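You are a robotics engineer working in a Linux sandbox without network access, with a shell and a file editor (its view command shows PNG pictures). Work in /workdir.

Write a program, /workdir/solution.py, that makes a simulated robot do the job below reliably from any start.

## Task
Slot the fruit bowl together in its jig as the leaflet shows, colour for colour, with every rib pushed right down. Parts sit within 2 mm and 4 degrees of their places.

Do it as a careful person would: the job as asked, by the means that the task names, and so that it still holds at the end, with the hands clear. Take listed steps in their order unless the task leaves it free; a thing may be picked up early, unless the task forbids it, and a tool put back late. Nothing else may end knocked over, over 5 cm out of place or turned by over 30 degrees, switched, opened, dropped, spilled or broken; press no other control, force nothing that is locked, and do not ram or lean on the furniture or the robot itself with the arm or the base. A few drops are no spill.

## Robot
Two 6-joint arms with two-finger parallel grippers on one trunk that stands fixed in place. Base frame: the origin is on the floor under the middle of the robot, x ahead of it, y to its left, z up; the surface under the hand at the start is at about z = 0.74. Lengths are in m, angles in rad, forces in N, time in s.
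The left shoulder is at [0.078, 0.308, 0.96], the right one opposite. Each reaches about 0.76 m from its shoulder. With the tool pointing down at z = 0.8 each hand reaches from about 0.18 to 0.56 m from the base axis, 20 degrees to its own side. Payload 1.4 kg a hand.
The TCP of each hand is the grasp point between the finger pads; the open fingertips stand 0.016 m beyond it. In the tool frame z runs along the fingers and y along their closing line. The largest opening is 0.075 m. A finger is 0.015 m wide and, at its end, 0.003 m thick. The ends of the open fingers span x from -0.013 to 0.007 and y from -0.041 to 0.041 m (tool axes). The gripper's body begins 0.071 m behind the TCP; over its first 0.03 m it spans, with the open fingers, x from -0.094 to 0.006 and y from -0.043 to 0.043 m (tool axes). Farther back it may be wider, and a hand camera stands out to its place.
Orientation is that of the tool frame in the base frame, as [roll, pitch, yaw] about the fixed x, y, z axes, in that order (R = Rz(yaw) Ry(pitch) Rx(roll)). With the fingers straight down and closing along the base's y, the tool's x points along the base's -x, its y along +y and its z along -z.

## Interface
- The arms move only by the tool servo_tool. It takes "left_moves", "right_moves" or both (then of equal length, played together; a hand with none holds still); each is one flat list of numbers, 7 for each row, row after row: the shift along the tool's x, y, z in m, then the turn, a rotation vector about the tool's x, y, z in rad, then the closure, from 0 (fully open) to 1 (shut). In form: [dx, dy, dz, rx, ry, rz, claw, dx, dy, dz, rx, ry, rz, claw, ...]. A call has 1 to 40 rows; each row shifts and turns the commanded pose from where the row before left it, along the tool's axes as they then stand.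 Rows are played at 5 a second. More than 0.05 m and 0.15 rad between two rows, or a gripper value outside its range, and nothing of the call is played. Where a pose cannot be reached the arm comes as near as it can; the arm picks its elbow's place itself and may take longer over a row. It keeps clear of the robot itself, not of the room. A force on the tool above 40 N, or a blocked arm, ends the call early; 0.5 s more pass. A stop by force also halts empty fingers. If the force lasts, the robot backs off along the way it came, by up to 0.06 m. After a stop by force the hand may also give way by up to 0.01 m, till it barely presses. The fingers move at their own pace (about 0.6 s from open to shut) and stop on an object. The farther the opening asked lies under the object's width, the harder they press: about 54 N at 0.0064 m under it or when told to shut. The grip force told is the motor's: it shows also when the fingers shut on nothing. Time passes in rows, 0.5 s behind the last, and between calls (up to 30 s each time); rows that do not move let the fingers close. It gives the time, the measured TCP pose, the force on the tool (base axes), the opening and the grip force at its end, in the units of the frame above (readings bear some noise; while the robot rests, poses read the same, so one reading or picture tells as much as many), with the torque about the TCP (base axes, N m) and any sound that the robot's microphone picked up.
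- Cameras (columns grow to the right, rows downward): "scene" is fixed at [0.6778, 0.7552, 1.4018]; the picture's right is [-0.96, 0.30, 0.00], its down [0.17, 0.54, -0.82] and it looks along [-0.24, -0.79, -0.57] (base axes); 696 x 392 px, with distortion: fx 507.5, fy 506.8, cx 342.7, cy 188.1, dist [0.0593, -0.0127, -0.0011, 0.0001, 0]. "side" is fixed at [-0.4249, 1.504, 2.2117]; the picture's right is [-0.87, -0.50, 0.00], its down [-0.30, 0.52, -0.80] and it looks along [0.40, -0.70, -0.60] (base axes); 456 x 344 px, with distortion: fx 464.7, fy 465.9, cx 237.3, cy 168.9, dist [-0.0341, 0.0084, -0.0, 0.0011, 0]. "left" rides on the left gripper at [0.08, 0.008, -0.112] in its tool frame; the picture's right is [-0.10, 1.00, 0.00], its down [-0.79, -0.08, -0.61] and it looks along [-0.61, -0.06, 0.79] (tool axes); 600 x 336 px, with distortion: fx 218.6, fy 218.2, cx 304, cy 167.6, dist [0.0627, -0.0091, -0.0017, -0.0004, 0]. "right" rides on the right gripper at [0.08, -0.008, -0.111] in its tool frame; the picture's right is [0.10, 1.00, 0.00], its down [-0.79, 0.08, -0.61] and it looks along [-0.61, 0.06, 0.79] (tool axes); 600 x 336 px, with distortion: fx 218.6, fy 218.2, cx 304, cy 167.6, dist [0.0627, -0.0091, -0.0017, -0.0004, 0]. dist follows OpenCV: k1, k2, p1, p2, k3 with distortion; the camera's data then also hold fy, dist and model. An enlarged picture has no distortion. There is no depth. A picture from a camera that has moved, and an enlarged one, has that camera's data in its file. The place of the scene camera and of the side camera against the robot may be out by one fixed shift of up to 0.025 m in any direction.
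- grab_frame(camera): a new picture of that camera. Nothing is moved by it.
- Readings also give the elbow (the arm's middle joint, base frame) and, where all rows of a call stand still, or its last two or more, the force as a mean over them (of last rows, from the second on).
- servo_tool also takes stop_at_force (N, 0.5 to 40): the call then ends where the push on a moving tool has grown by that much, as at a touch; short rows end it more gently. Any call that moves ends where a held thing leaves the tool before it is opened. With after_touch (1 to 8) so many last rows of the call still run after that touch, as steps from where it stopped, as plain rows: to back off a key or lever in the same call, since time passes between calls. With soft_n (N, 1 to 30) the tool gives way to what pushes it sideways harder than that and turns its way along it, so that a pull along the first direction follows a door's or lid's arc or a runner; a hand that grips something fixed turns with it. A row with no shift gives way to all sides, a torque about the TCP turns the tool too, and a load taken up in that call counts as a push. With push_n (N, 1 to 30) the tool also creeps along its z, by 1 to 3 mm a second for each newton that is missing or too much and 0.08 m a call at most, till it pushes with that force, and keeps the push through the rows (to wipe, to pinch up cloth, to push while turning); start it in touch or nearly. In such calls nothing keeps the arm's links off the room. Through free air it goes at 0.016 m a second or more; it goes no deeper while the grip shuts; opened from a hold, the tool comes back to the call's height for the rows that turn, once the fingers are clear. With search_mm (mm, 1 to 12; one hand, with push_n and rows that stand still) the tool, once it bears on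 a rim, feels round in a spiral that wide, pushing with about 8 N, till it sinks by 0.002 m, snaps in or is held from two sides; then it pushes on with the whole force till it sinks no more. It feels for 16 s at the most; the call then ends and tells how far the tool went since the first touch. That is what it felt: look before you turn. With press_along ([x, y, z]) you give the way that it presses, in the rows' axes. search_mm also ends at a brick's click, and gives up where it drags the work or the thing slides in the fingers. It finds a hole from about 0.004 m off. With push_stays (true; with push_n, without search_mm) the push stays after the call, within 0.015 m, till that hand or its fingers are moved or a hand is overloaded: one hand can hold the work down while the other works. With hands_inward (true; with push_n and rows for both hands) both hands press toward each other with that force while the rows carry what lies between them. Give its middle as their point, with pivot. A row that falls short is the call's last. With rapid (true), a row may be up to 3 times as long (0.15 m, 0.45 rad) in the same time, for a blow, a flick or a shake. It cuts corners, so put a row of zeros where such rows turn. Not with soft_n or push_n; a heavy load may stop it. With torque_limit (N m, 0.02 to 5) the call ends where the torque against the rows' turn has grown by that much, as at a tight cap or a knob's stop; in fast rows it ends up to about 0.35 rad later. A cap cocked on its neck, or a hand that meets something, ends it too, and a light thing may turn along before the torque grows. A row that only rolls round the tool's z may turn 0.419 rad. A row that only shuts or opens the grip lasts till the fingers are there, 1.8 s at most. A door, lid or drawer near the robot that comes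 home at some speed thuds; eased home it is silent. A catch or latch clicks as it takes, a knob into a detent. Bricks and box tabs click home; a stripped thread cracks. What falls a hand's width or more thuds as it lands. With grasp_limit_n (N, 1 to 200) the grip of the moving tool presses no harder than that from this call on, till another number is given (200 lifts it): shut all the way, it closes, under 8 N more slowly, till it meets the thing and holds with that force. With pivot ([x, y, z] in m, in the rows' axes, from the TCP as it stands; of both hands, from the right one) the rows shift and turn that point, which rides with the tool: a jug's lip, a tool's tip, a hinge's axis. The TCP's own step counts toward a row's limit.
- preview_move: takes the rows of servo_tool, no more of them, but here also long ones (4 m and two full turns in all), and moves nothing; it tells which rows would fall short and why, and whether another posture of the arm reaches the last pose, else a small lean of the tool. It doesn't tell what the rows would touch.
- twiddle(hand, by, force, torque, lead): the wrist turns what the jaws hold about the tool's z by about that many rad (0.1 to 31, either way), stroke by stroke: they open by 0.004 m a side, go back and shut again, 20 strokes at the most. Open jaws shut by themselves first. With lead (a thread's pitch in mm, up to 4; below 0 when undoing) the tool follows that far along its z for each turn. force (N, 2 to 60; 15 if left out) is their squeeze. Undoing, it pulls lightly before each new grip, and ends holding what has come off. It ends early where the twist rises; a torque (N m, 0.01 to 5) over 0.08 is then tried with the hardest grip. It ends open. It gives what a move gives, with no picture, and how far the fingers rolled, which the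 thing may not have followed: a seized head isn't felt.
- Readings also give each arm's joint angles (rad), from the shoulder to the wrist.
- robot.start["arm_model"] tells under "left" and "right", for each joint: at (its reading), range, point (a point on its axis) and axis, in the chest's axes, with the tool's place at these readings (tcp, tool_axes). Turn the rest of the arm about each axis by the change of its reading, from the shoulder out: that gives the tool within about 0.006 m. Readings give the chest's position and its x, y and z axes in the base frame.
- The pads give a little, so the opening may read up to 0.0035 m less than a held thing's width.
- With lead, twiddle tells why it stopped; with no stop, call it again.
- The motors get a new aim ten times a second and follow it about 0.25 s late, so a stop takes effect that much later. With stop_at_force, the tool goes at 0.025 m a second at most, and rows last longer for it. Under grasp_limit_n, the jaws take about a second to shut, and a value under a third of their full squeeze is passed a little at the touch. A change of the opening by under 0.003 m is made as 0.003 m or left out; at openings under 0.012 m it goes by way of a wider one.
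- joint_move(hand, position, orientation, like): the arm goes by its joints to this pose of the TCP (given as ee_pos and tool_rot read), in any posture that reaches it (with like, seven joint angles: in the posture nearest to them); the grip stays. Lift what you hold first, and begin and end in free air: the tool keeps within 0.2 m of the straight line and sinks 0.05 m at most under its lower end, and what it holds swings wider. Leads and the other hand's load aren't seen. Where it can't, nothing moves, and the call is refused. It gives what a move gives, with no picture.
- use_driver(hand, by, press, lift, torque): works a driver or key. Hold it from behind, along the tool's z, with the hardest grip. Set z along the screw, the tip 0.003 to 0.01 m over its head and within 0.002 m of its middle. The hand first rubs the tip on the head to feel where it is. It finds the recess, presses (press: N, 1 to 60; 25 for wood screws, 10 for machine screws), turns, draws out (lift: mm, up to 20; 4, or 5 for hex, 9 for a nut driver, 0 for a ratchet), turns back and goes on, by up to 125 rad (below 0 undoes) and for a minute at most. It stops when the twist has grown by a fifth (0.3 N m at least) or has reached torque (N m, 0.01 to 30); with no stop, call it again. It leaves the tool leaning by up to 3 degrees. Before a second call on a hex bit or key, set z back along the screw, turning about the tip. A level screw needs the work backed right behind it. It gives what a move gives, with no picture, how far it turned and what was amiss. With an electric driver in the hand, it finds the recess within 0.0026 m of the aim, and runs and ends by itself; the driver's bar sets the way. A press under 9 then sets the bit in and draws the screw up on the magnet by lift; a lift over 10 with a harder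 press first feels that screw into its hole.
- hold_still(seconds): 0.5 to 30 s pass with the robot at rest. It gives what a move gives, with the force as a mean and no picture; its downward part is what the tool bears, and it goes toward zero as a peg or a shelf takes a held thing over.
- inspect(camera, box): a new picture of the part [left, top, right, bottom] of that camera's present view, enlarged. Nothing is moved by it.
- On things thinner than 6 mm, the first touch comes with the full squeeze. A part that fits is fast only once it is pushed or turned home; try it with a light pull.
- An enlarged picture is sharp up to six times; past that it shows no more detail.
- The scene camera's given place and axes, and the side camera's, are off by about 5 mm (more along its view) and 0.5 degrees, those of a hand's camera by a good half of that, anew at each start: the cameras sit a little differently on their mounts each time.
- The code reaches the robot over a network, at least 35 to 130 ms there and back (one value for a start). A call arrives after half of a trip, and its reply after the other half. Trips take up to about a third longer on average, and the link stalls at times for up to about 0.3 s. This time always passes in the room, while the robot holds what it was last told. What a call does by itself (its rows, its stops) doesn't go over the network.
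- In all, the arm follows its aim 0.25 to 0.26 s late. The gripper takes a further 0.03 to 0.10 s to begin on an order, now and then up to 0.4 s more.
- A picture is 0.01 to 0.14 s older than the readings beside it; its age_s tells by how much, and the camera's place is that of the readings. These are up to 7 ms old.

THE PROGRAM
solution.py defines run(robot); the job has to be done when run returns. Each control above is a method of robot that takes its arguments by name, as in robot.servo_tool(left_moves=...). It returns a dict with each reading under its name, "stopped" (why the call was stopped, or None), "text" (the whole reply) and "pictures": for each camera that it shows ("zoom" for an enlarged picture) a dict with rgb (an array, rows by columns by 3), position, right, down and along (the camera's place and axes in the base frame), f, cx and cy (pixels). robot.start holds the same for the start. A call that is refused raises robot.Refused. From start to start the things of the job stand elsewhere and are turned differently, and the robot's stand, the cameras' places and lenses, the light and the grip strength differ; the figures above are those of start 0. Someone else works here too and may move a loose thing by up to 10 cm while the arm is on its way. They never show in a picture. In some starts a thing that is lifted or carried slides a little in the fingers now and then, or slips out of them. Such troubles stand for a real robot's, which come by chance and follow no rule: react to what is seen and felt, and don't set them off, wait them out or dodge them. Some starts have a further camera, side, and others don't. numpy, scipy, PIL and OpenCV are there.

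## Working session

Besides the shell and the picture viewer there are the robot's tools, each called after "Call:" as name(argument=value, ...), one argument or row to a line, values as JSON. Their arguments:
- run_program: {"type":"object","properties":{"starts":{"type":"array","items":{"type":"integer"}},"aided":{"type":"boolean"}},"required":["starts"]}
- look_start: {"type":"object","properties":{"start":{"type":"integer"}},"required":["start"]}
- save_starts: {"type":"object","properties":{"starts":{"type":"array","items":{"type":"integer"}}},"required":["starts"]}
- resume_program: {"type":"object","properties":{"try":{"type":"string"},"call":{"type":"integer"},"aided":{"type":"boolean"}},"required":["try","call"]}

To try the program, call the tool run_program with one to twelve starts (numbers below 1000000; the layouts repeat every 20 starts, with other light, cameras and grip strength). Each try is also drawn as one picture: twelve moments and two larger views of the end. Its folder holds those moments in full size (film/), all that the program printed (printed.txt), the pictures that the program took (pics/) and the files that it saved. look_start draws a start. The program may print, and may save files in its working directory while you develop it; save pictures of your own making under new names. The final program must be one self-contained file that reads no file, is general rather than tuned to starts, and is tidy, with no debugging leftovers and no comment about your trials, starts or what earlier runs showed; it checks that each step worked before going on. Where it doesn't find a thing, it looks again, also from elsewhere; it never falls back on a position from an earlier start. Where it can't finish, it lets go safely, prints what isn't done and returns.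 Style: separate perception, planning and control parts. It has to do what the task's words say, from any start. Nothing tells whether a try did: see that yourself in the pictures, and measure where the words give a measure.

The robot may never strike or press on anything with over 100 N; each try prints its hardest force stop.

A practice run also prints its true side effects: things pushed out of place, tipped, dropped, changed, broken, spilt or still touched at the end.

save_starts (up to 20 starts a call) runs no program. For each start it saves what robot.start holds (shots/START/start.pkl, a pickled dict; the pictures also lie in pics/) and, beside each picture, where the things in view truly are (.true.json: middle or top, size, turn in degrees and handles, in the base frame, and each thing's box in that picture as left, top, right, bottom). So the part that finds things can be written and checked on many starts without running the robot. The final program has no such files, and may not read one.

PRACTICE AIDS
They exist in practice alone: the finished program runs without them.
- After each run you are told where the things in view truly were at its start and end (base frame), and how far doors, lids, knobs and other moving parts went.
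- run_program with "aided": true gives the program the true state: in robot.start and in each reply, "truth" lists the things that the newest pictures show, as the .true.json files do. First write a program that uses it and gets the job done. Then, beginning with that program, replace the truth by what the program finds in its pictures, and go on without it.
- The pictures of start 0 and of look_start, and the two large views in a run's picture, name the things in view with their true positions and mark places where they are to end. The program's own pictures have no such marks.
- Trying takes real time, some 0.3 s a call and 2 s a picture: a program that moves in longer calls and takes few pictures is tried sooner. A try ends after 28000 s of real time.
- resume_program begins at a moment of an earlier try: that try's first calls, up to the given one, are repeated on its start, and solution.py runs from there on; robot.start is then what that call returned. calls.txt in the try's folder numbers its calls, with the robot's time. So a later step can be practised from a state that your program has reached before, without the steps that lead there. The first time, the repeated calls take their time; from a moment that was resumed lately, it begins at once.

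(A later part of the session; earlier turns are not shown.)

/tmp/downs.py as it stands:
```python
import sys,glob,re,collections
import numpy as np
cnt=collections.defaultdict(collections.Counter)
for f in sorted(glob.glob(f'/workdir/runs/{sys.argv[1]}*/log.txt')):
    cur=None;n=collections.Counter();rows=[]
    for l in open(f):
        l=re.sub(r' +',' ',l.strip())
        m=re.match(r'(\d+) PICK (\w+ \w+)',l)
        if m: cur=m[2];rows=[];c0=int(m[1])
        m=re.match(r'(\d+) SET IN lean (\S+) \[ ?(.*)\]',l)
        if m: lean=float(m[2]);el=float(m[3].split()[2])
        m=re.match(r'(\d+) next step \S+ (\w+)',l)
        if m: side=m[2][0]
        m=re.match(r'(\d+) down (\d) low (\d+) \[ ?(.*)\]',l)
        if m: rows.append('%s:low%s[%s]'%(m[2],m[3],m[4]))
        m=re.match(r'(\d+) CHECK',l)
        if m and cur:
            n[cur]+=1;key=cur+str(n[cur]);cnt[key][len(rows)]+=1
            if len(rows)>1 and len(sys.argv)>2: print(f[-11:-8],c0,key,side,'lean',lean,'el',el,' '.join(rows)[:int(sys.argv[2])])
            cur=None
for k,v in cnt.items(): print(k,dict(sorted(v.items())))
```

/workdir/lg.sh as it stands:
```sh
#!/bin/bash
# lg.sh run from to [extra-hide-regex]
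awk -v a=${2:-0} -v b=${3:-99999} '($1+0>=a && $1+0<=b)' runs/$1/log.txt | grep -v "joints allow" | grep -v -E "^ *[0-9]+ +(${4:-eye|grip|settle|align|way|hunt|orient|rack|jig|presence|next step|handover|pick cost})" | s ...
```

Call:
run_program(
  starts=[200,201,202,203,204,205,206,207,208,209,210,211],
)

```text
start 200: the program ran to its end; ended at 903 s after 696 calls; force stops 0; side effects: none; picture: runs/027_start200/film.png
truly, at the start (base frame, m): long maple rib middle [0.558, 0.203, 0.785], turned -6.0 degrees; long padauk rib middle [0.568, 0.298, 0.785], turned -6.0 degrees; long walnut rib middle [0.551, 0.139, 0.785], turned -6.0 degrees; long walnut rib middle [0.561, 0.235, 0.785], turned -6.0 degrees; long padauk rib middle [0.555, 0.171, 0.785], turned -6.0 degrees; long maple rib middle [0.565, 0.267, 0.785], turned -6.0 degrees; short maple rib middle [0.499, -0.356, 0.785], turned -6.0 degrees; short oak rib middle [0.509, -0.26, 0.784], turned -6.0 degrees; short padauk rib middle [0.493, -0.42, 0.784], turned -6.0 degrees; short walnut rib middle [0.506, -0.292, 0.784], turned -6.0 degrees; short padauk rib middle [0.513, -0.229, 0.784], turned -6.0 degrees; short oak rib middle [0.496, -0.388, 0.784], turned -6.0 degrees; short maple rib middle [0.503, -0.324, 0.785], turned -6.0 degrees
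truly, at the end (base frame, m): long maple rib middle [0.616, -0.054, 0.785], turned -96.0 degrees; long padauk rib middle [0.481, -0.04, 0.785], turned -96.0 degrees; long walnut rib middle [0.515, -0.043, 0.785], turned -96.0 degrees; long walnut rib middle [0.549, -0.046, 0.785], turned -96.0 degrees; long padauk rib middle [0.583, -0.05, 0.785], turned -96.0 degrees; long maple rib middle [0.447, -0.036, 0.785], turned -96.0 degrees; short maple rib middle [0.521, -0.146, 0.785], turned -6.0 degrees; short oak rib middle [0.539, 0.023, 0.784], turned -6.0 degrees; short padauk rib middle [0.528, -0.079, 0.784], turned -6.0 degrees; short walnut rib middle [0.532, -0.045, 0.784], turned -6.0 degrees; short padauk rib middle [0.535, -0.011, 0.784], turned -6.0 degrees; short oak rib middle [0.525, -0.112, 0.784], turned -6.0 degrees; short maple rib middle [0.543, 0.057, 0.785], turned -6.0 degrees
The bowl is together, with every rib right down.

start 201: the program ran to its end; ended at 976 s after 763 calls; force stops 0; side effects: none; picture: runs/027_start201/film.png
truly, at the start (base frame, m): long maple rib middle [0.558, 0.153, 0.785], turned -6.0 degrees; long padauk rib middle [0.568, 0.248, 0.785], turned -6.0 degrees; long walnut rib middle [0.551, 0.089, 0.785], turned -6.0 degrees; long walnut rib middle [0.561, 0.185, 0.785], turned -6.0 degrees; long padauk rib middle [0.555, 0.121, 0.785], turned -6.0 degrees; long maple rib middle [0.565, 0.217, 0.785], turned -6.0 degrees; short maple rib middle [0.499, -0.406, 0.785], turned -6.0 degrees; short oak rib middle [0.509, -0.31, 0.784], turned -6.0 degrees; short padauk rib middle [0.493, -0.47, 0.784], turned -6.0 degrees; short walnut rib middle [0.506, -0.342, 0.784], turned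 -6.0 degrees; short padauk rib middle [0.513, -0.279, 0.784], turned -6.0 degrees; short oak rib middle [0.496, -0.438, 0.784], turned -6.0 degrees; short maple rib middle [0.503, -0.374, 0.785], turned -6.0 degrees
truly, at the end (base frame, m): long maple rib middle [0.616, -0.103, 0.785], turned -96.0 degrees; long padauk rib middle [0.481, -0.089, 0.785], turned -96.0 degrees; long walnut rib middle [0.515, -0.093, 0.785], turned -96.0 degrees; long walnut rib middle [0.549, -0.096, 0.785], turned -96.0 degrees; long padauk rib middle [0.583, -0.1, 0.785], turned -96.0 degrees; long maple rib middle [0.447, -0.086, 0.785], turned -96.0 degrees; short maple rib middle [0.522, -0.196, 0.785], turned -6.0 degrees; short oak rib middle [0.539, -0.027, 0.784], turned -6.0 degrees; short padauk rib middle [0.528, -0.128, 0.784], turned -6.0 degrees; short walnut rib middle [0.532, -0.095, 0.784], turned -6.0 degrees; short padauk rib middle [0.535, -0.061, 0.784], turned -6.0 degrees; short oak rib middle [0.525, -0.162, 0.784], turned -6.0 degrees; short maple rib middle [0.542, 0.007, 0.785], turned -6.0 degrees
The bowl is together, with every rib right down.

start 202: the program ran to its end; ended at 1462 s after 1061 calls; force stops 0; side effects: none; picture: runs/027_start202/film.png
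truly, at the start (base frame, m): long maple rib middle [0.558, 0.203, 0.785], turned -6.0 degrees; long padauk rib middle [0.568, 0.298, 0.785], turned -6.0 degrees; long walnut rib middle [0.551, 0.139, 0.785], turned -6.0 degrees; long walnut rib middle [0.561, 0.235, 0.785], turned -6.0 degrees; long padauk rib middle [0.555, 0.171, 0.785], turned -6.0 degrees; long maple rib middle [0.565, 0.267, 0.785], turned -6.0 degrees; short maple rib middle [0.499, -0.356, 0.785], turned -6.0 degrees; short oak rib middle [0.509, -0.26, 0.784], turned -6.0 degrees; short padauk rib middle [0.493, -0.42, 0.784], turned -6.0 degrees; short walnut rib middle [0.506, -0.292, 0.784], turned -6.0 degrees; short padauk rib middle [0.513, -0.229, 0.784], turned -6.0 degrees; short oak rib middle [0.496, -0.388, 0.784], turned -6.0 degrees; short maple rib middle [0.503, -0.324, 0.785], turned -6.0 degrees
truly, at the end (base frame, m): long maple rib middle [0.617, -0.053, 0.785], turned -96.0 degrees; long padauk rib middle [0.583, -0.05, 0.785], turned -96.0 degrees; long walnut rib middle [0.549, -0.046, 0.785], turned -96.0 degrees; long walnut rib middle [0.515, -0.043, 0.785], turned -96.0 degrees; long padauk rib middle [0.481, -0.039, 0.785], turned -96.0 degrees; long maple rib middle [0.447, -0.036, 0.785], turned -96.0 degrees; short maple rib middle [0.522, -0.146, 0.785], turned -6.0 degrees; short oak rib middle [0.539, 0.023, 0.784], turned -6.0 degrees; short padauk rib middle [0.528, -0.078, 0.784], turned -6.0 degrees; short walnut rib middle [0.532, -0.045, 0.784], turned -6.0 degrees; short padauk rib middle [0.535, -0.011, 0.784], turned -6.0 degrees; short oak rib middle [0.525, -0.112, 0.784], turned -6.0 degrees; short maple rib middle [0.542, 0.057, 0.785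], turned 174.0 degrees
Trying again: the long padauk rib is not right down.
Trying again: the long padauk rib is not right down.
Trying again: the long padauk rib is not right down.
The bowl is together, with every rib right down.

start 203: the program ran to its end; ended at 985 s after 769 calls; force stops 0; side effects: none; picture: runs/027_start203/film.png
truly, at the start (base frame, m): long maple rib middle [0.558, 0.203, 0.785], turned -6.0 degrees; long padauk rib middle [0.568, 0.298, 0.785], turned -6.0 degrees; long walnut rib middle [0.551, 0.139, 0.785], turned -6.0 degrees; long walnut rib middle [0.561, 0.235, 0.785], turned -6.0 degrees; long padauk rib middle [0.555, 0.171, 0.785], turned -6.0 degrees; long maple rib middle [0.565, 0.267, 0.785], turned -6.0 degrees; short maple rib middle [0.499, -0.356, 0.785], turned -6.0 degrees; short oak rib middle [0.509, -0.26, 0.784], turned -6.0 degrees; short padauk rib middle [0.493, -0.42, 0.784], turned -6.0 degrees; short walnut rib middle [0.506, -0.292, 0.784], turned -6.0 degrees; short padauk rib middle [0.513, -0.229, 0.784], turned -6.0 degrees; short oak rib middle [0.496, -0.388, 0.784], turned -6.0 degrees; short maple rib middle [0.503, -0.324, 0.785], turned -6.0 degrees
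truly, at the end (base frame, m): long maple rib middle [0.617, -0.053, 0.785], turned -96.0 degrees; long padauk rib middle [0.481, -0.039, 0.785], turned -96.0 degrees; long walnut rib middle [0.549, -0.046, 0.785], turned -96.0 degrees; long walnut rib middle [0.515, -0.043, 0.785], turned -96.0 degrees; long padauk rib middle [0.583, -0.05, 0.785], turned -96.0 degrees; long maple rib middle [0.447, -0.036, 0.785], turned -96.0 degrees; short maple rib middle [0.521, -0.146, 0.785], turned -6.0 degrees; short oak rib middle [0.539, 0.023, 0.784], turned -6.0 degrees; short padauk rib middle [0.528, -0.079, 0.784], turned -6.0 degrees; short walnut rib middle [0.532, -0.045, 0.784], turned -6.0 degrees; short padauk rib middle [0.535, -0.011, 0.784], turned -6.0 degrees; short oak rib middle [0.525, -0.112, 0.784], turned -6.0 degrees; short maple rib middle [0.542, 0.057, 0.785], turned 174.0 degrees
The bowl is together, with every rib right down.

start 204: the program ran to its end; ended at 1020 s after 799 calls; force stops 0; side effects: none; picture: runs/027_start204/film.png
truly, at the start (base frame, m): long maple rib middle [0.558, 0.203, 0.785], turned -6.0 degrees; long padauk rib middle [0.568, 0.298, 0.785], turned -6.0 degrees; long walnut rib middle [0.551, 0.139, 0.785], turned -6.0 degrees; long walnut rib middle [0.561, 0.235, 0.785], turned -6.0 degrees; long padauk rib middle [0.555, 0.171, 0.785], turned -6.0 degrees; long maple rib middle [0.565, 0.267, 0.785], turned -6.0 degrees; short maple rib middle [0.499, -0.356, 0.785], turned -6.0 degrees; short oak rib middle [0.509, -0.26, 0.784], turned -6.0 degrees; short padauk rib middle [0.493, -0.42, 0.784], turned -6.0 degrees; short walnut rib middle [0.506, -0.292, 0.784], turned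 -6.0 degrees; short padauk rib middle [0.513, -0.229, 0.784], turned -6.0 degrees; short oak rib middle [0.496, -0.388, 0.784], turned -6.0 degrees; short maple rib middle [0.503, -0.324, 0.785], turned -6.0 degrees
truly, at the end (base frame, m): long maple rib middle [0.617, -0.053, 0.785], turned -96.0 degrees; long padauk rib middle [0.481, -0.039, 0.785], turned -96.0 degrees; long walnut rib middle [0.549, -0.046, 0.785], turned -96.0 degrees; long walnut rib middle [0.515, -0.043, 0.785], turned -96.0 degrees; long padauk rib middle [0.583, -0.05, 0.785], turned -96.0 degrees; long maple rib middle [0.447, -0.036, 0.785], turned -96.0 degrees; short maple rib middle [0.542, 0.057, 0.785], turned 174.0 degrees; short oak rib middle [0.539, 0.023, 0.784], turned -6.0 degrees; short padauk rib middle [0.528, -0.078, 0.784], turned -6.0 degrees; short walnut rib middle [0.532, -0.045, 0.784], turned -6.0 degrees; short padauk rib middle [0.535, -0.011, 0.784], turned -6.0 degrees; short oak rib middle [0.525, -0.112, 0.784], turned -6.0 degrees; short maple rib middle [0.521, -0.146, 0.785], turned -6.0 degrees
Trying again: the long maple rib slid in the left hand.
The bowl is together, with every rib right down.

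start 205: the program ran to its end; ended at 969 s after 754 calls; force stops 0; side effects: none; picture: runs/027_start205/film.png
truly, at the start (base frame, m): long maple rib middle [0.558, 0.203, 0.785], turned -6.0 degrees; long padauk rib middle [0.568, 0.298, 0.785], turned -6.0 degrees; long walnut rib middle [0.551, 0.139, 0.785], turned -6.0 degrees; long walnut rib middle [0.561, 0.235, 0.785], turned -6.0 degrees; long padauk rib middle [0.555, 0.171, 0.785], turned -6.0 degrees; long maple rib middle [0.565, 0.267, 0.785], turned -6.0 degrees; short maple rib middle [0.499, -0.356, 0.785], turned -6.0 degrees; short oak rib middle [0.509, -0.26, 0.784], turned -6.0 degrees; short padauk rib middle [0.493, -0.42, 0.784], turned -6.0 degrees; short walnut rib middle [0.506, -0.292, 0.784], turned -6.0 degrees; short padauk rib middle [0.513, -0.229, 0.784], turned -6.0 degrees; short oak rib middle [0.496, -0.388, 0.784], turned -6.0 degrees; short maple rib middle [0.503, -0.324, 0.785], turned -6.0 degrees
truly, at the end (base frame, m): long maple rib middle [0.617, -0.053, 0.785], turned -96.0 degrees; long padauk rib middle [0.481, -0.039, 0.785], turned -96.0 degrees; long walnut rib middle [0.549, -0.046, 0.785], turned -96.0 degrees; long walnut rib middle [0.515, -0.043, 0.785], turned -96.0 degrees; long padauk rib middle [0.583, -0.05, 0.785], turned -96.0 degrees; long maple rib middle [0.447, -0.035, 0.785], turned -96.0 degrees; short maple rib middle [0.542, 0.057, 0.785], turned 174.0 degrees; short oak rib middle [0.539, 0.023, 0.784], turned -6.0 degrees; short padauk rib middle [0.528, -0.078, 0.784], turned -6.0 degrees; short walnut rib middle [0.532, -0.045, 0.784], turned -6.0 degrees; short padauk rib middle [0.535, -0.011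, 0.784], turned -6.0 degrees; short oak rib middle [0.525, -0.112, 0.784], turned -6.0 degrees; short maple rib middle [0.521, -0.146, 0.785], turned -6.0 degrees
The bowl is together, with every rib right down.

start 206: the program ran to its end; ended at 975 s after 748 calls; force stops 0; side effects: none; picture: runs/027_start206/film.png
truly, at the start (base frame, m): long maple rib middle [0.558, 0.103, 0.785], turned -6.0 degrees; long padauk rib middle [0.568, 0.198, 0.785], turned -6.0 degrees; long walnut rib middle [0.551, 0.039, 0.785], turned -6.0 degrees; long walnut rib middle [0.561, 0.135, 0.785], turned -6.0 degrees; long padauk rib middle [0.555, 0.071, 0.785], turned -6.0 degrees; long maple rib middle [0.565, 0.167, 0.785], turned -6.0 degrees; short maple rib middle [0.499, -0.456, 0.785], turned -6.0 degrees; short oak rib middle [0.509, -0.36, 0.784], turned -6.0 degrees; short padauk rib middle [0.493, -0.52, 0.784], turned -6.0 degrees; short walnut rib middle [0.506, -0.392, 0.784], turned -6.0 degrees; short padauk rib middle [0.513, -0.329, 0.784], turned -6.0 degrees; short oak rib middle [0.496, -0.488, 0.784], turned -6.0 degrees; short maple rib middle [0.503, -0.424, 0.785], turned -6.0 degrees; bow tie middle [0.384, 0.761, 0.748], turned -84.0 degrees
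truly, at the end (base frame, m): long maple rib middle [0.447, -0.135, 0.785], turned -96.0 degrees; long padauk rib middle [0.481, -0.139, 0.785], turned -96.0 degrees; long walnut rib middle [0.515, -0.143, 0.785], turned 84.0 degrees; long walnut rib middle [0.549, -0.146, 0.785], turned -96.0 degrees; long padauk rib middle [0.583, -0.15, 0.785], turned -96.0 degrees; long maple rib middle [0.616, -0.154, 0.785], turned -96.0 degrees; short maple rib middle [0.542, -0.043, 0.785], turned -6.0 degrees; short oak rib middle [0.539, -0.077, 0.784], turned -6.0 degrees; short padauk rib middle [0.528, -0.178, 0.784], turned -6.0 degrees; short walnut rib middle [0.532, -0.145, 0.784], turned -6.0 degrees; short padauk rib middle [0.535, -0.111, 0.784], turned -6.0 degrees; short oak rib middle [0.525, -0.212, 0.784], turned -6.0 degrees; short maple rib middle [0.521, -0.246, 0.785], turned -6.0 degrees
The bowl is together, with every rib right down.

start 207: the program ran to its end; ended at 933 s after 715 calls; force stops 0; side effects: none; picture: runs/027_start207/film.png
truly, at the start (base frame, m): long maple rib middle [0.558, 0.203, 0.785], turned -6.0 degrees; long padauk rib middle [0.568, 0.298, 0.785], turned -6.0 degrees; long walnut rib middle [0.551, 0.139, 0.785], turned -6.0 degrees; long walnut rib middle [0.561, 0.235, 0.785], turned -6.0 degrees; long padauk rib middle [0.555, 0.171, 0.785], turned -6.0 degrees; long maple rib middle [0.565, 0.267, 0.785], turned -6.0 degrees; short maple rib middle [0.499, -0.356, 0.785], turned -6.0 degrees; short oak rib middle [0.509, -0.26, 0.784], turned -6.0 degrees; short padauk rib middle [0.493, -0.42, 0.784], turned -6.0 degrees; short walnut rib middle [0.506, -0.292, 0.784], turned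 -6.0 degrees; short padauk rib middle [0.513, -0.229, 0.784], turned -6.0 degrees; short oak rib middle [0.496, -0.388, 0.784], turned -6.0 degrees; short maple rib middle [0.503, -0.324, 0.785], turned -6.0 degrees
truly, at the end (base frame, m): long maple rib middle [0.616, -0.053, 0.785], turned -96.0 degrees; long padauk rib middle [0.481, -0.039, 0.785], turned -96.0 degrees; long walnut rib middle [0.515, -0.043, 0.785], turned -96.0 degrees; long walnut rib middle [0.549, -0.046, 0.785], turned -96.0 degrees; long padauk rib middle [0.583, -0.05, 0.785], turned -96.0 degrees; long maple rib middle [0.447, -0.035, 0.785], turned -96.0 degrees; short maple rib middle [0.521, -0.146, 0.785], turned -6.0 degrees; short oak rib middle [0.539, 0.023, 0.784], turned -6.0 degrees; short padauk rib middle [0.528, -0.078, 0.784], turned -6.0 degrees; short walnut rib middle [0.532, -0.045, 0.784], turned -6.0 degrees; short padauk rib middle [0.535, -0.011, 0.784], turned -6.0 degrees; short oak rib middle [0.525, -0.112, 0.784], turned -6.0 degrees; short maple rib middle [0.542, 0.057, 0.785], turned 174.0 degrees
The bowl is together, with every rib right down.

start 208: the program ran to its end; ended at 997 s after 728 calls; force stops 0; side effects: none; picture: runs/027_start208/film.png
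truly, at the start (base frame, m): long maple rib middle [0.558, 0.203, 0.785], turned -6.0 degrees; long padauk rib middle [0.568, 0.298, 0.785], turned -6.0 degrees; long walnut rib middle [0.551, 0.139, 0.785], turned -6.0 degrees; long walnut rib middle [0.561, 0.235, 0.785], turned -6.0 degrees; long padauk rib middle [0.555, 0.171, 0.785], turned -6.0 degrees; long maple rib middle [0.565, 0.267, 0.785], turned -6.0 degrees; short maple rib middle [0.499, -0.356, 0.785], turned -6.0 degrees; short oak rib middle [0.509, -0.26, 0.784], turned -6.0 degrees; short padauk rib middle [0.493, -0.42, 0.784], turned -6.0 degrees; short walnut rib middle [0.506, -0.292, 0.784], turned -6.0 degrees; short padauk rib middle [0.513, -0.229, 0.784], turned -6.0 degrees; short oak rib middle [0.496, -0.388, 0.784], turned -6.0 degrees; short maple rib middle [0.503, -0.324, 0.785], turned -6.0 degrees
truly, at the end (base frame, m): long maple rib middle [0.616, -0.053, 0.785], turned -96.0 degrees; long padauk rib middle [0.481, -0.039, 0.785], turned -96.0 degrees; long walnut rib middle [0.549, -0.046, 0.785], turned -96.0 degrees; long walnut rib middle [0.515, -0.043, 0.785], turned -96.0 degrees; long padauk rib middle [0.582, -0.05, 0.785], turned -96.0 degrees; long maple rib middle [0.447, -0.036, 0.785], turned -96.0 degrees; short maple rib middle [0.521, -0.146, 0.785], turned -6.0 degrees; short oak rib middle [0.539, 0.023, 0.784], turned -6.0 degrees; short padauk rib middle [0.528, -0.078, 0.784], turned -6.0 degrees; short walnut rib middle [0.532, -0.045, 0.784], turned -6.0 degrees; short padauk rib middle [0.535, -0.011, 0.784], turned -6.0 degrees; short oak rib middle [0.525, -0.112, 0.784], turned -6.0 degrees; short maple rib middle [0.542, 0.057, 0.785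], turned 174.0 degrees
The bowl is together, with every rib right down.

start 209: the program ran to its end; ended at 910 s after 712 calls; force stops 0; side effects: none; picture: runs/027_start209/film.png
truly, at the start (base frame, m): long maple rib middle [0.558, 0.203, 0.785], turned -6.0 degrees; long padauk rib middle [0.568, 0.298, 0.785], turned -6.0 degrees; long walnut rib middle [0.551, 0.139, 0.785], turned -6.0 degrees; long walnut rib middle [0.561, 0.235, 0.785], turned -6.0 degrees; long padauk rib middle [0.555, 0.171, 0.785], turned -6.0 degrees; long maple rib middle [0.565, 0.267, 0.785], turned -6.0 degrees; short maple rib middle [0.499, -0.356, 0.785], turned -6.0 degrees; short oak rib middle [0.509, -0.26, 0.784], turned -6.0 degrees; short padauk rib middle [0.493, -0.42, 0.784], turned -6.0 degrees; short walnut rib middle [0.506, -0.292, 0.784], turned -6.0 degrees; short padauk rib middle [0.513, -0.229, 0.784], turned -6.0 degrees; short oak rib middle [0.496, -0.388, 0.784], turned -6.0 degrees; short maple rib middle [0.503, -0.324, 0.785], turned -6.0 degrees
truly, at the end (base frame, m): long maple rib middle [0.616, -0.053, 0.785], turned -96.0 degrees; long padauk rib middle [0.481, -0.039, 0.785], turned -96.0 degrees; long walnut rib middle [0.515, -0.043, 0.785], turned -96.0 degrees; long walnut rib middle [0.549, -0.046, 0.785], turned -96.0 degrees; long padauk rib middle [0.583, -0.05, 0.785], turned -96.0 degrees; long maple rib middle [0.448, -0.036, 0.785], turned -96.0 degrees; short maple rib middle [0.521, -0.146, 0.785], turned -6.0 degrees; short oak rib middle [0.539, 0.023, 0.784], turned -6.0 degrees; short padauk rib middle [0.528, -0.078, 0.784], turned -6.0 degrees; short walnut rib middle [0.532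, -0.045, 0.784], turned -6.0 degrees; short padauk rib middle [0.535, -0.011, 0.784], turned -6.0 degrees; short oak rib middle [0.525, -0.112, 0.784], turned -6.0 degrees; short maple rib middle [0.543, 0.057, 0.785], turned -6.0 degrees
The bowl is together, with every rib right down.

start 210: the program ran to its end; ended at 1015 s after 757 calls; force stops 0; side effects: none; picture: runs/027_start210/film.png
truly, at the start (base frame, m): long maple rib middle [0.558, 0.203, 0.785], turned -6.0 degrees; long padauk rib middle [0.568, 0.299, 0.785], turned -6.0 degrees; long walnut rib middle [0.551, 0.14, 0.785], turned -6.0 degrees; long walnut rib middle [0.561, 0.235, 0.785], turned -6.0 degrees; long padauk rib middle [0.555, 0.171, 0.785], turned -6.0 degrees; long maple rib middle [0.565, 0.267, 0.785], turned -6.0 degrees; short maple rib middle [0.499, -0.356, 0.785], turned -6.0 degrees; short oak rib middle [0.509, -0.26, 0.784], turned -6.0 degrees; short padauk rib middle [0.493, -0.419, 0.784], turned -6.0 degrees; short walnut rib middle [0.506, -0.292, 0.784], turned -6.0 degrees; short padauk rib middle [0.513, -0.228, 0.784], turned -6.0 degrees; short oak rib middle [0.496, -0.388, 0.784], turned -6.0 degrees; short maple rib middle [0.503, -0.324, 0.785], turned -6.0 degrees
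truly, at the end (base frame, m): long maple rib middle [0.617, -0.053, 0.785], turned -96.0 degrees; long padauk rib middle [0.481, -0.039, 0.785], turned -96.0 degrees; long walnut rib middle [0.515, -0.042, 0.785], turned -96.0 degrees; long walnut rib middle [0.549, -0.046, 0.785], turned -96.0 degrees; long padauk rib middle [0.583, -0.05, 0.785], turned -96.0 degrees; long maple rib middle [0.447, -0.036, 0.785], turned -96.0 degrees; short maple rib middle [0.542, 0.057, 0.785], turned 174.0 degrees; short oak rib middle [0.539, 0.023, 0.784], turned -6.0 degrees; short padauk rib middle [0.529, -0.078, 0.784], turned -6.0 degrees; short walnut rib middle [0.532, -0.044, 0.784], turned -6.0 degrees; short padauk rib middle [0.535, -0.011, 0.784], turned -6.0 degrees; short oak rib middle [0.525, -0.112, 0.784], turned -6.0 degrees; short maple rib middle [0.522, -0.146, 0.785], turned -6.0 degrees
Trying again: the short padauk rib slipped out of the right hand.
Trying again: the short maple rib slid in the right hand.
The bowl is together, with every rib right down.

start 211: the program ran to its end; ended at 938 s after 721 calls; force stops 0; side effects: none; picture: runs/027_start211/film.png
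truly, at the start (base frame, m): long maple rib middle [0.558, 0.103, 0.785], turned -6.0 degrees; long padauk rib middle [0.568, 0.198, 0.785], turned -6.0 degrees; long walnut rib middle [0.551, 0.039, 0.785], turned -6.0 degrees; long walnut rib middle [0.561, 0.135, 0.785], turned -6.0 degrees; long padauk rib middle [0.555, 0.071, 0.785], turned -6.0 degrees; long maple rib middle [0.565, 0.167, 0.785], turned -6.0 degrees; short maple rib middle [0.499, -0.456, 0.785], turned -6.0 degrees; short oak rib middle [0.509, -0.36, 0.784], turned -6.0 degrees; short padauk rib middle [0.493, -0.52, 0.784], turned -6.0 degrees; short walnut rib middle [0.506, -0.392, 0.784], turned -6.0 degrees; short padauk rib middle [0.513, -0.329, 0.784], turned -6.0 degrees; short oak rib middle [0.496, -0.488, 0.784], turned -6.0 degrees; short maple rib middle [0.503, -0.424, 0.785], turned -6.0 degrees; bow tie middle [0.384, 0.761, 0.748], turned -84.0 degrees
truly, at the end (base frame, m): long maple rib middle [0.616, -0.153, 0.785], turned 84.0 degrees; long padauk rib middle [0.481, -0.139, 0.785], turned -96.0 degrees; long walnut rib middle [0.515, -0.143, 0.785], turned 84.0 degrees; long walnut rib middle [0.549, -0.146, 0.785], turned -96.0 degrees; long padauk rib middle [0.583, -0.15, 0.785], turned -96.0 degrees; long maple rib middle [0.447, -0.135, 0.785], turned -96.0 degrees; short maple rib middle [0.521, -0.246, 0.785], turned -6.0 degrees; short oak rib middle [0.539, -0.077, 0.784], turned -6.0 degrees; short padauk rib middle [0.528, -0.178, 0.784], turned -6.0 degrees; short walnut rib middle [0.532, -0.145, 0.784], turned -6.0 degrees; short padauk rib middle [0.535, -0.111, 0.784], turned -6.0 degrees; short oak rib middle [0.525, -0.212, 0.784], turned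 -6.0 degrees; short maple rib middle [0.542, -0.043, 0.785], turned -6.0 degrees
The bowl is together, with every rib right down.
```

```bash
cd /workdir; python3 /tmp/downs.py 027 300; ./lg.sh 027_start202 130 620 "eye|grip|settle|hunt|orient|rack|jig|woods|take aim|align|way|PREVIEW|presence|next step|pick cost|handover|find rib" 190 | head -70
```

```text
201 319 long maple2 r lean 4.0 el 83.3 0:low3[0.1 -0.0 12.3 3.8 0.4 -0.3] 1:low3[0.2 1.2 0.5 3.2 -0.3 -0.1]
205 100 long walnut2 r lean 0.0 el 113.9 0:low0[-0.0 1.2 10.8 0.2 0.2 -0.4] 1:low0[-0.2 0.3 0.5 0.3 0.2 -0.1]
210 285 long maple2 r lean 4.0 el 86.8 0:low5[0.0 0.7 9.3 3.8 0.8 -0.0] 1:low5[1.6 0.7 7.9 3.3 0.2 -0.1]
210 580 short oak2 r lean 0.0 el 91.8 0:low8[-1.5 -0.1 25.8 0.2 0.4 0.1] 1:low8[-0.0 1.0 6.0 0.1 -0.3 0.6]
long walnut1 {1: 12}
long walnut2 {1: 11, 2: 1}
long padauk1 {1: 12}
long padauk2 {1: 12}
long maple1 {1: 12}
long maple2 {1: 10, 2: 2}
short walnut1 {1: 12}
short padauk1 {1: 12}
short padauk2 {1: 12}
short oak1 {1: 12}
short oak2 {1: 11, 2: 1}
short maple1 {1: 12}
short maple2 {1: 12}
long padauk3 {1: 1}
long padauk4 {1: 1}
long padauk5 {1: 1}
 132 grasp right [-0.2 -0.8 -0.7 -0.0 0.2 -0.1] width 6 6
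 136 SET IN lean 0.0 [ 29.9 98.3 120.7 61.9 94.3 -105.0]
 158 down 0 low 0 [ 0.4 -0.1 1.1 0.2 0.1 0.1]
 163 CHECK long walnut rib [ 0.4 -0.1 0.1 0.2 -0.1 0.0] sup [76.0 63.0] z [0.12, 0.1]
 163 PICK long padauk rib left [-17.0 0.0 22.1] [0.34, 0.0, -0.94] 20 0 tool [0.34, -0.03, -0.94]
 176 grasp left [ 0.4 0.2 -0.6 0.0 0.0 -0.2] width 6 6
 177 SET IN lean 0.0 [ 61.1 106.7 92.0 94.6 123.9 -100.7]
 210 down 0 low 0 [-1.8 0.4 8.4 0.3 0.1 0.0]
 215 STRAY long padauk rib [-1.4 0.3 8.3 -0.0 -0.1 0.0] 0.74
 215 CHECK long padauk rib [-1.4 0.3 8.3 -0.0 -0.1 0.0] sup [77.0 85.0 74.0] z [0.3 0.2 8.3]
 222 STRAY long padauk rib [-1.6 0.4 8.1 0.0 -0.1 0.1] 0.80
 222 CHECK long padauk rib [-1.6 0.4 8.1 0.0 -0.1 0.1] sup [81.0 85.0 80.0] z [0.2 0.1 8.1]
 222 PRESS long padauk rib right [17.0 -0.0 36.1] 20.167071428696993
 244 STRAY long padauk rib [-1.7 0.3 8.2 0.1 -0.1 0.1] 0.83
 244 CHECK long padauk rib [-1.7 0.3 8.2 0.1 -0.1 0.1] sup [82.0 84.0 83.0] z [0.2 0.2 8.2]
 244 PRESS long padauk rib right [17.0 0.0 36.1] 20.1724035157017
 261 STRAY long padauk rib [-1.8 0.3 8.1 0.1 -0.1 0.1] 0.83
 261 CHECK long padauk rib [-1.8 0.3 8.1 0.1 -0.1 0.1] sup [82.0 84.0 83.0] z [0.1 0.2 8.1]
 261 TROUBLE the long padauk rib is not right down
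 265 PICK long padauk rib right [ 0.0 0.0 15.9] [0.42, 0.0, -0.91] 20 0 tool [0.05, 0.42, -0.91]
 277 grasp right [-0.3 -0.3 -0.9 0.1 -0.1 -0.0] width 6 6
 277 SET IN lean 0.0 [ 50.2 85.8 135.8 65.0 121.9 -90.6]
 284 down 0 low 0 [ 2.1 -0.2 8.3 0.0 -0.0 0.1]
 289 STRAY long padauk rib [ 1.8 0.0 8.3 -0.1 0.1 -0.0] 0.69
 289 CHECK long padauk rib [ 1.8 0.0 8.3 -0.1 0.1 -0.0] sup [74.0 86.0 69.0] z [0.3 0.1 8.3]
 296 STRAY long padauk rib [ 1.7 0.1 8.1 -0.1 0.1 0.0] 0.81
 296 CHECK long padauk rib [ 1.7 0.1 8.1 -0.1 0.1 0.0] sup [81.0 84.0 81.0] z [0.2 0.1 8.1]
 296 PRESS long padauk rib right [-17.0 0.0 36.1] 20.146058530494994
 313 STRAY long padauk rib [ 1.9 0.0 8.1 -0.2 0.1 0.1] 0.82
 313 CHECK long padauk rib [ 1.9 0.0 8.1 -0.2 0.1 0.1] sup [82.0 84.0 82.0] z [0.2 0.2 8.1]
 313 PRESS long padauk rib right [-17.0 0.0 36.1] 20.158906699210267
 330 STRAY long padauk rib [ 1.9 0.0 8.1 -0.1 0.1 0.1] 0.82
 330 CHECK long padauk rib [ 1.9 0.0 8.1 -0.1 0.1 0.1] sup [81.0 84.0 82.0] z [0.2 0.2 8.1]
 330 TROUBLE the long padauk rib is not right down
 334 PICK long padauk rib right [ 0.0 0.0 15.9] [0.42, 0.0, -0.91] 20 0 tool [0.05, 0.42, -0.91]
 345 grasp right [-1.0 0.7 -0.9 -0.2 0.0 0.1] width 6 6
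 345 SET IN lean 0.0 [ 50.3 86.0 135.4 65.3 122.1 -90.5]
 352 down 0 low 0 [ 2.3 -0.4 8.3 -0.3 -0.0 0.1]
 357 STRAY long padauk rib [ 1.9 -0.2 8.3 0.0 0.1 0.0] 0.70
 357 CHECK long padauk rib [ 1.9 -0.2 8.3 0.0 0.1 0.0] sup [72.0 84.0 70.0] z [0.3 0.2 8.3]
 364 STRAY long padauk rib [ 2.0 -0.2 8.2 -0.1 0.1 0.1] 0.82
 364 CHECK long padauk rib [ 2.0 -0.2 8.2 -0.1 0.1 0.1] sup [81.0 85.0 82.0] z [0.2 0.2 8.2]
 364 PRESS long padauk rib right [-17.0 0.0 36.1] 20.183266107446908
 383 STRAY long padauk rib [ 2.1 -0.2 8.2 -0.1 0.1 0.1] 0.83
 383 CHECK long padauk rib [ 2.1 -0.2 8.2 -0.1 0.1 0.1] sup [81.0 84.0 83.0] z [0.2 0.2 8.2]
 383 PRESS long padauk rib right [-17.0 0.0 36.1] 20.174358156133653
 400 STRAY long padauk rib [ 2.2 -0.3 8.1 -0.1 0.1 0.1] 0.83
 400 CHECK long padauk rib [ 2.2 -0.3 8.1 -0.1 0.1 0.1] sup [84.0 85.0 83.0] z [0.2 0.2 8.1]
 400 TROUBLE the long padauk rib is not right down
 444 STOCK 10 [78.5 75.3 68.0 69.8 73.0 70.0 72.0 88.1 77.6 74.0 74.1 72.8 79.6]
 444 PICK long padauk rib right [ 8.5 0.0 16.0] [0.42, 0.0, -0.91] 20 0 tool [0.04, 0.42, -0.91]
 457 grasp right [ 0.6 0.9 -0.3 0.0 0.2 -0.1] width 6 6
 457 SET IN lean 0.0 [ 51.3 87.8 132.5 66.2 122.7 -89.4]
 464 down 0 low 0 [-0.3 -0.1 0.7 -0.3 0.2 0.2]
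 469 CHECK long padauk rib [-0.1 -0.2 0.3 -0.0 -0.0 0.2] sup [72.0 86.0 71.0] z [0.2, 0.15, 0.34]
 469 PICK long padauk rib left [-110.5 0.0 43.5] [0.5, 0.0, -0.87] 20 0 tool [0.5, -0.05, -0.87]
 483 grasp left [-0.2 -0.6 0.3 0.1 0.0 0.1] width 6 6
 484 HAND OVER right [17.0 -0.0 22.1] [-80.0 0.0 105.0 -0.0 -0.0 -90.0]
 505 grasp right [-0.6 -0.4 1.5 0.1 -0.3 -0.1] width 6 6
 509 SET IN lean 0.0 [ 28.9 114.5 85.8 80.4 93.5 -105.5]
 574 down 0 low 0 [ 0.6 0.3 1.8 0.6 0.2 -0.1]
 579 CHECK long padauk rib [ 0.4 -0.0 0.0 -0.1 -0.1 -0.1] sup [75.0 70.0 86.0 62.0] z [-0.01, 0.04, 0.04, 0.04]
 579 PICK long maple rib left [ 0.0 0.0 28.3] [0.42, 0.0, -0.91] 20 0 tool [0.42, -0.05, -0.91]
 596 grasp left [ 0.9 -0.1 0.0 -0.2 -0.4 0.3] width 6 6
 597 SET IN lean 0.0 [ 64.6 89.7 124.1 72.8 116.5 -95.3]
 618 down 0 low 0 [ 0.4 -0.2 0.2 0.3 -0.1 0.0]
```

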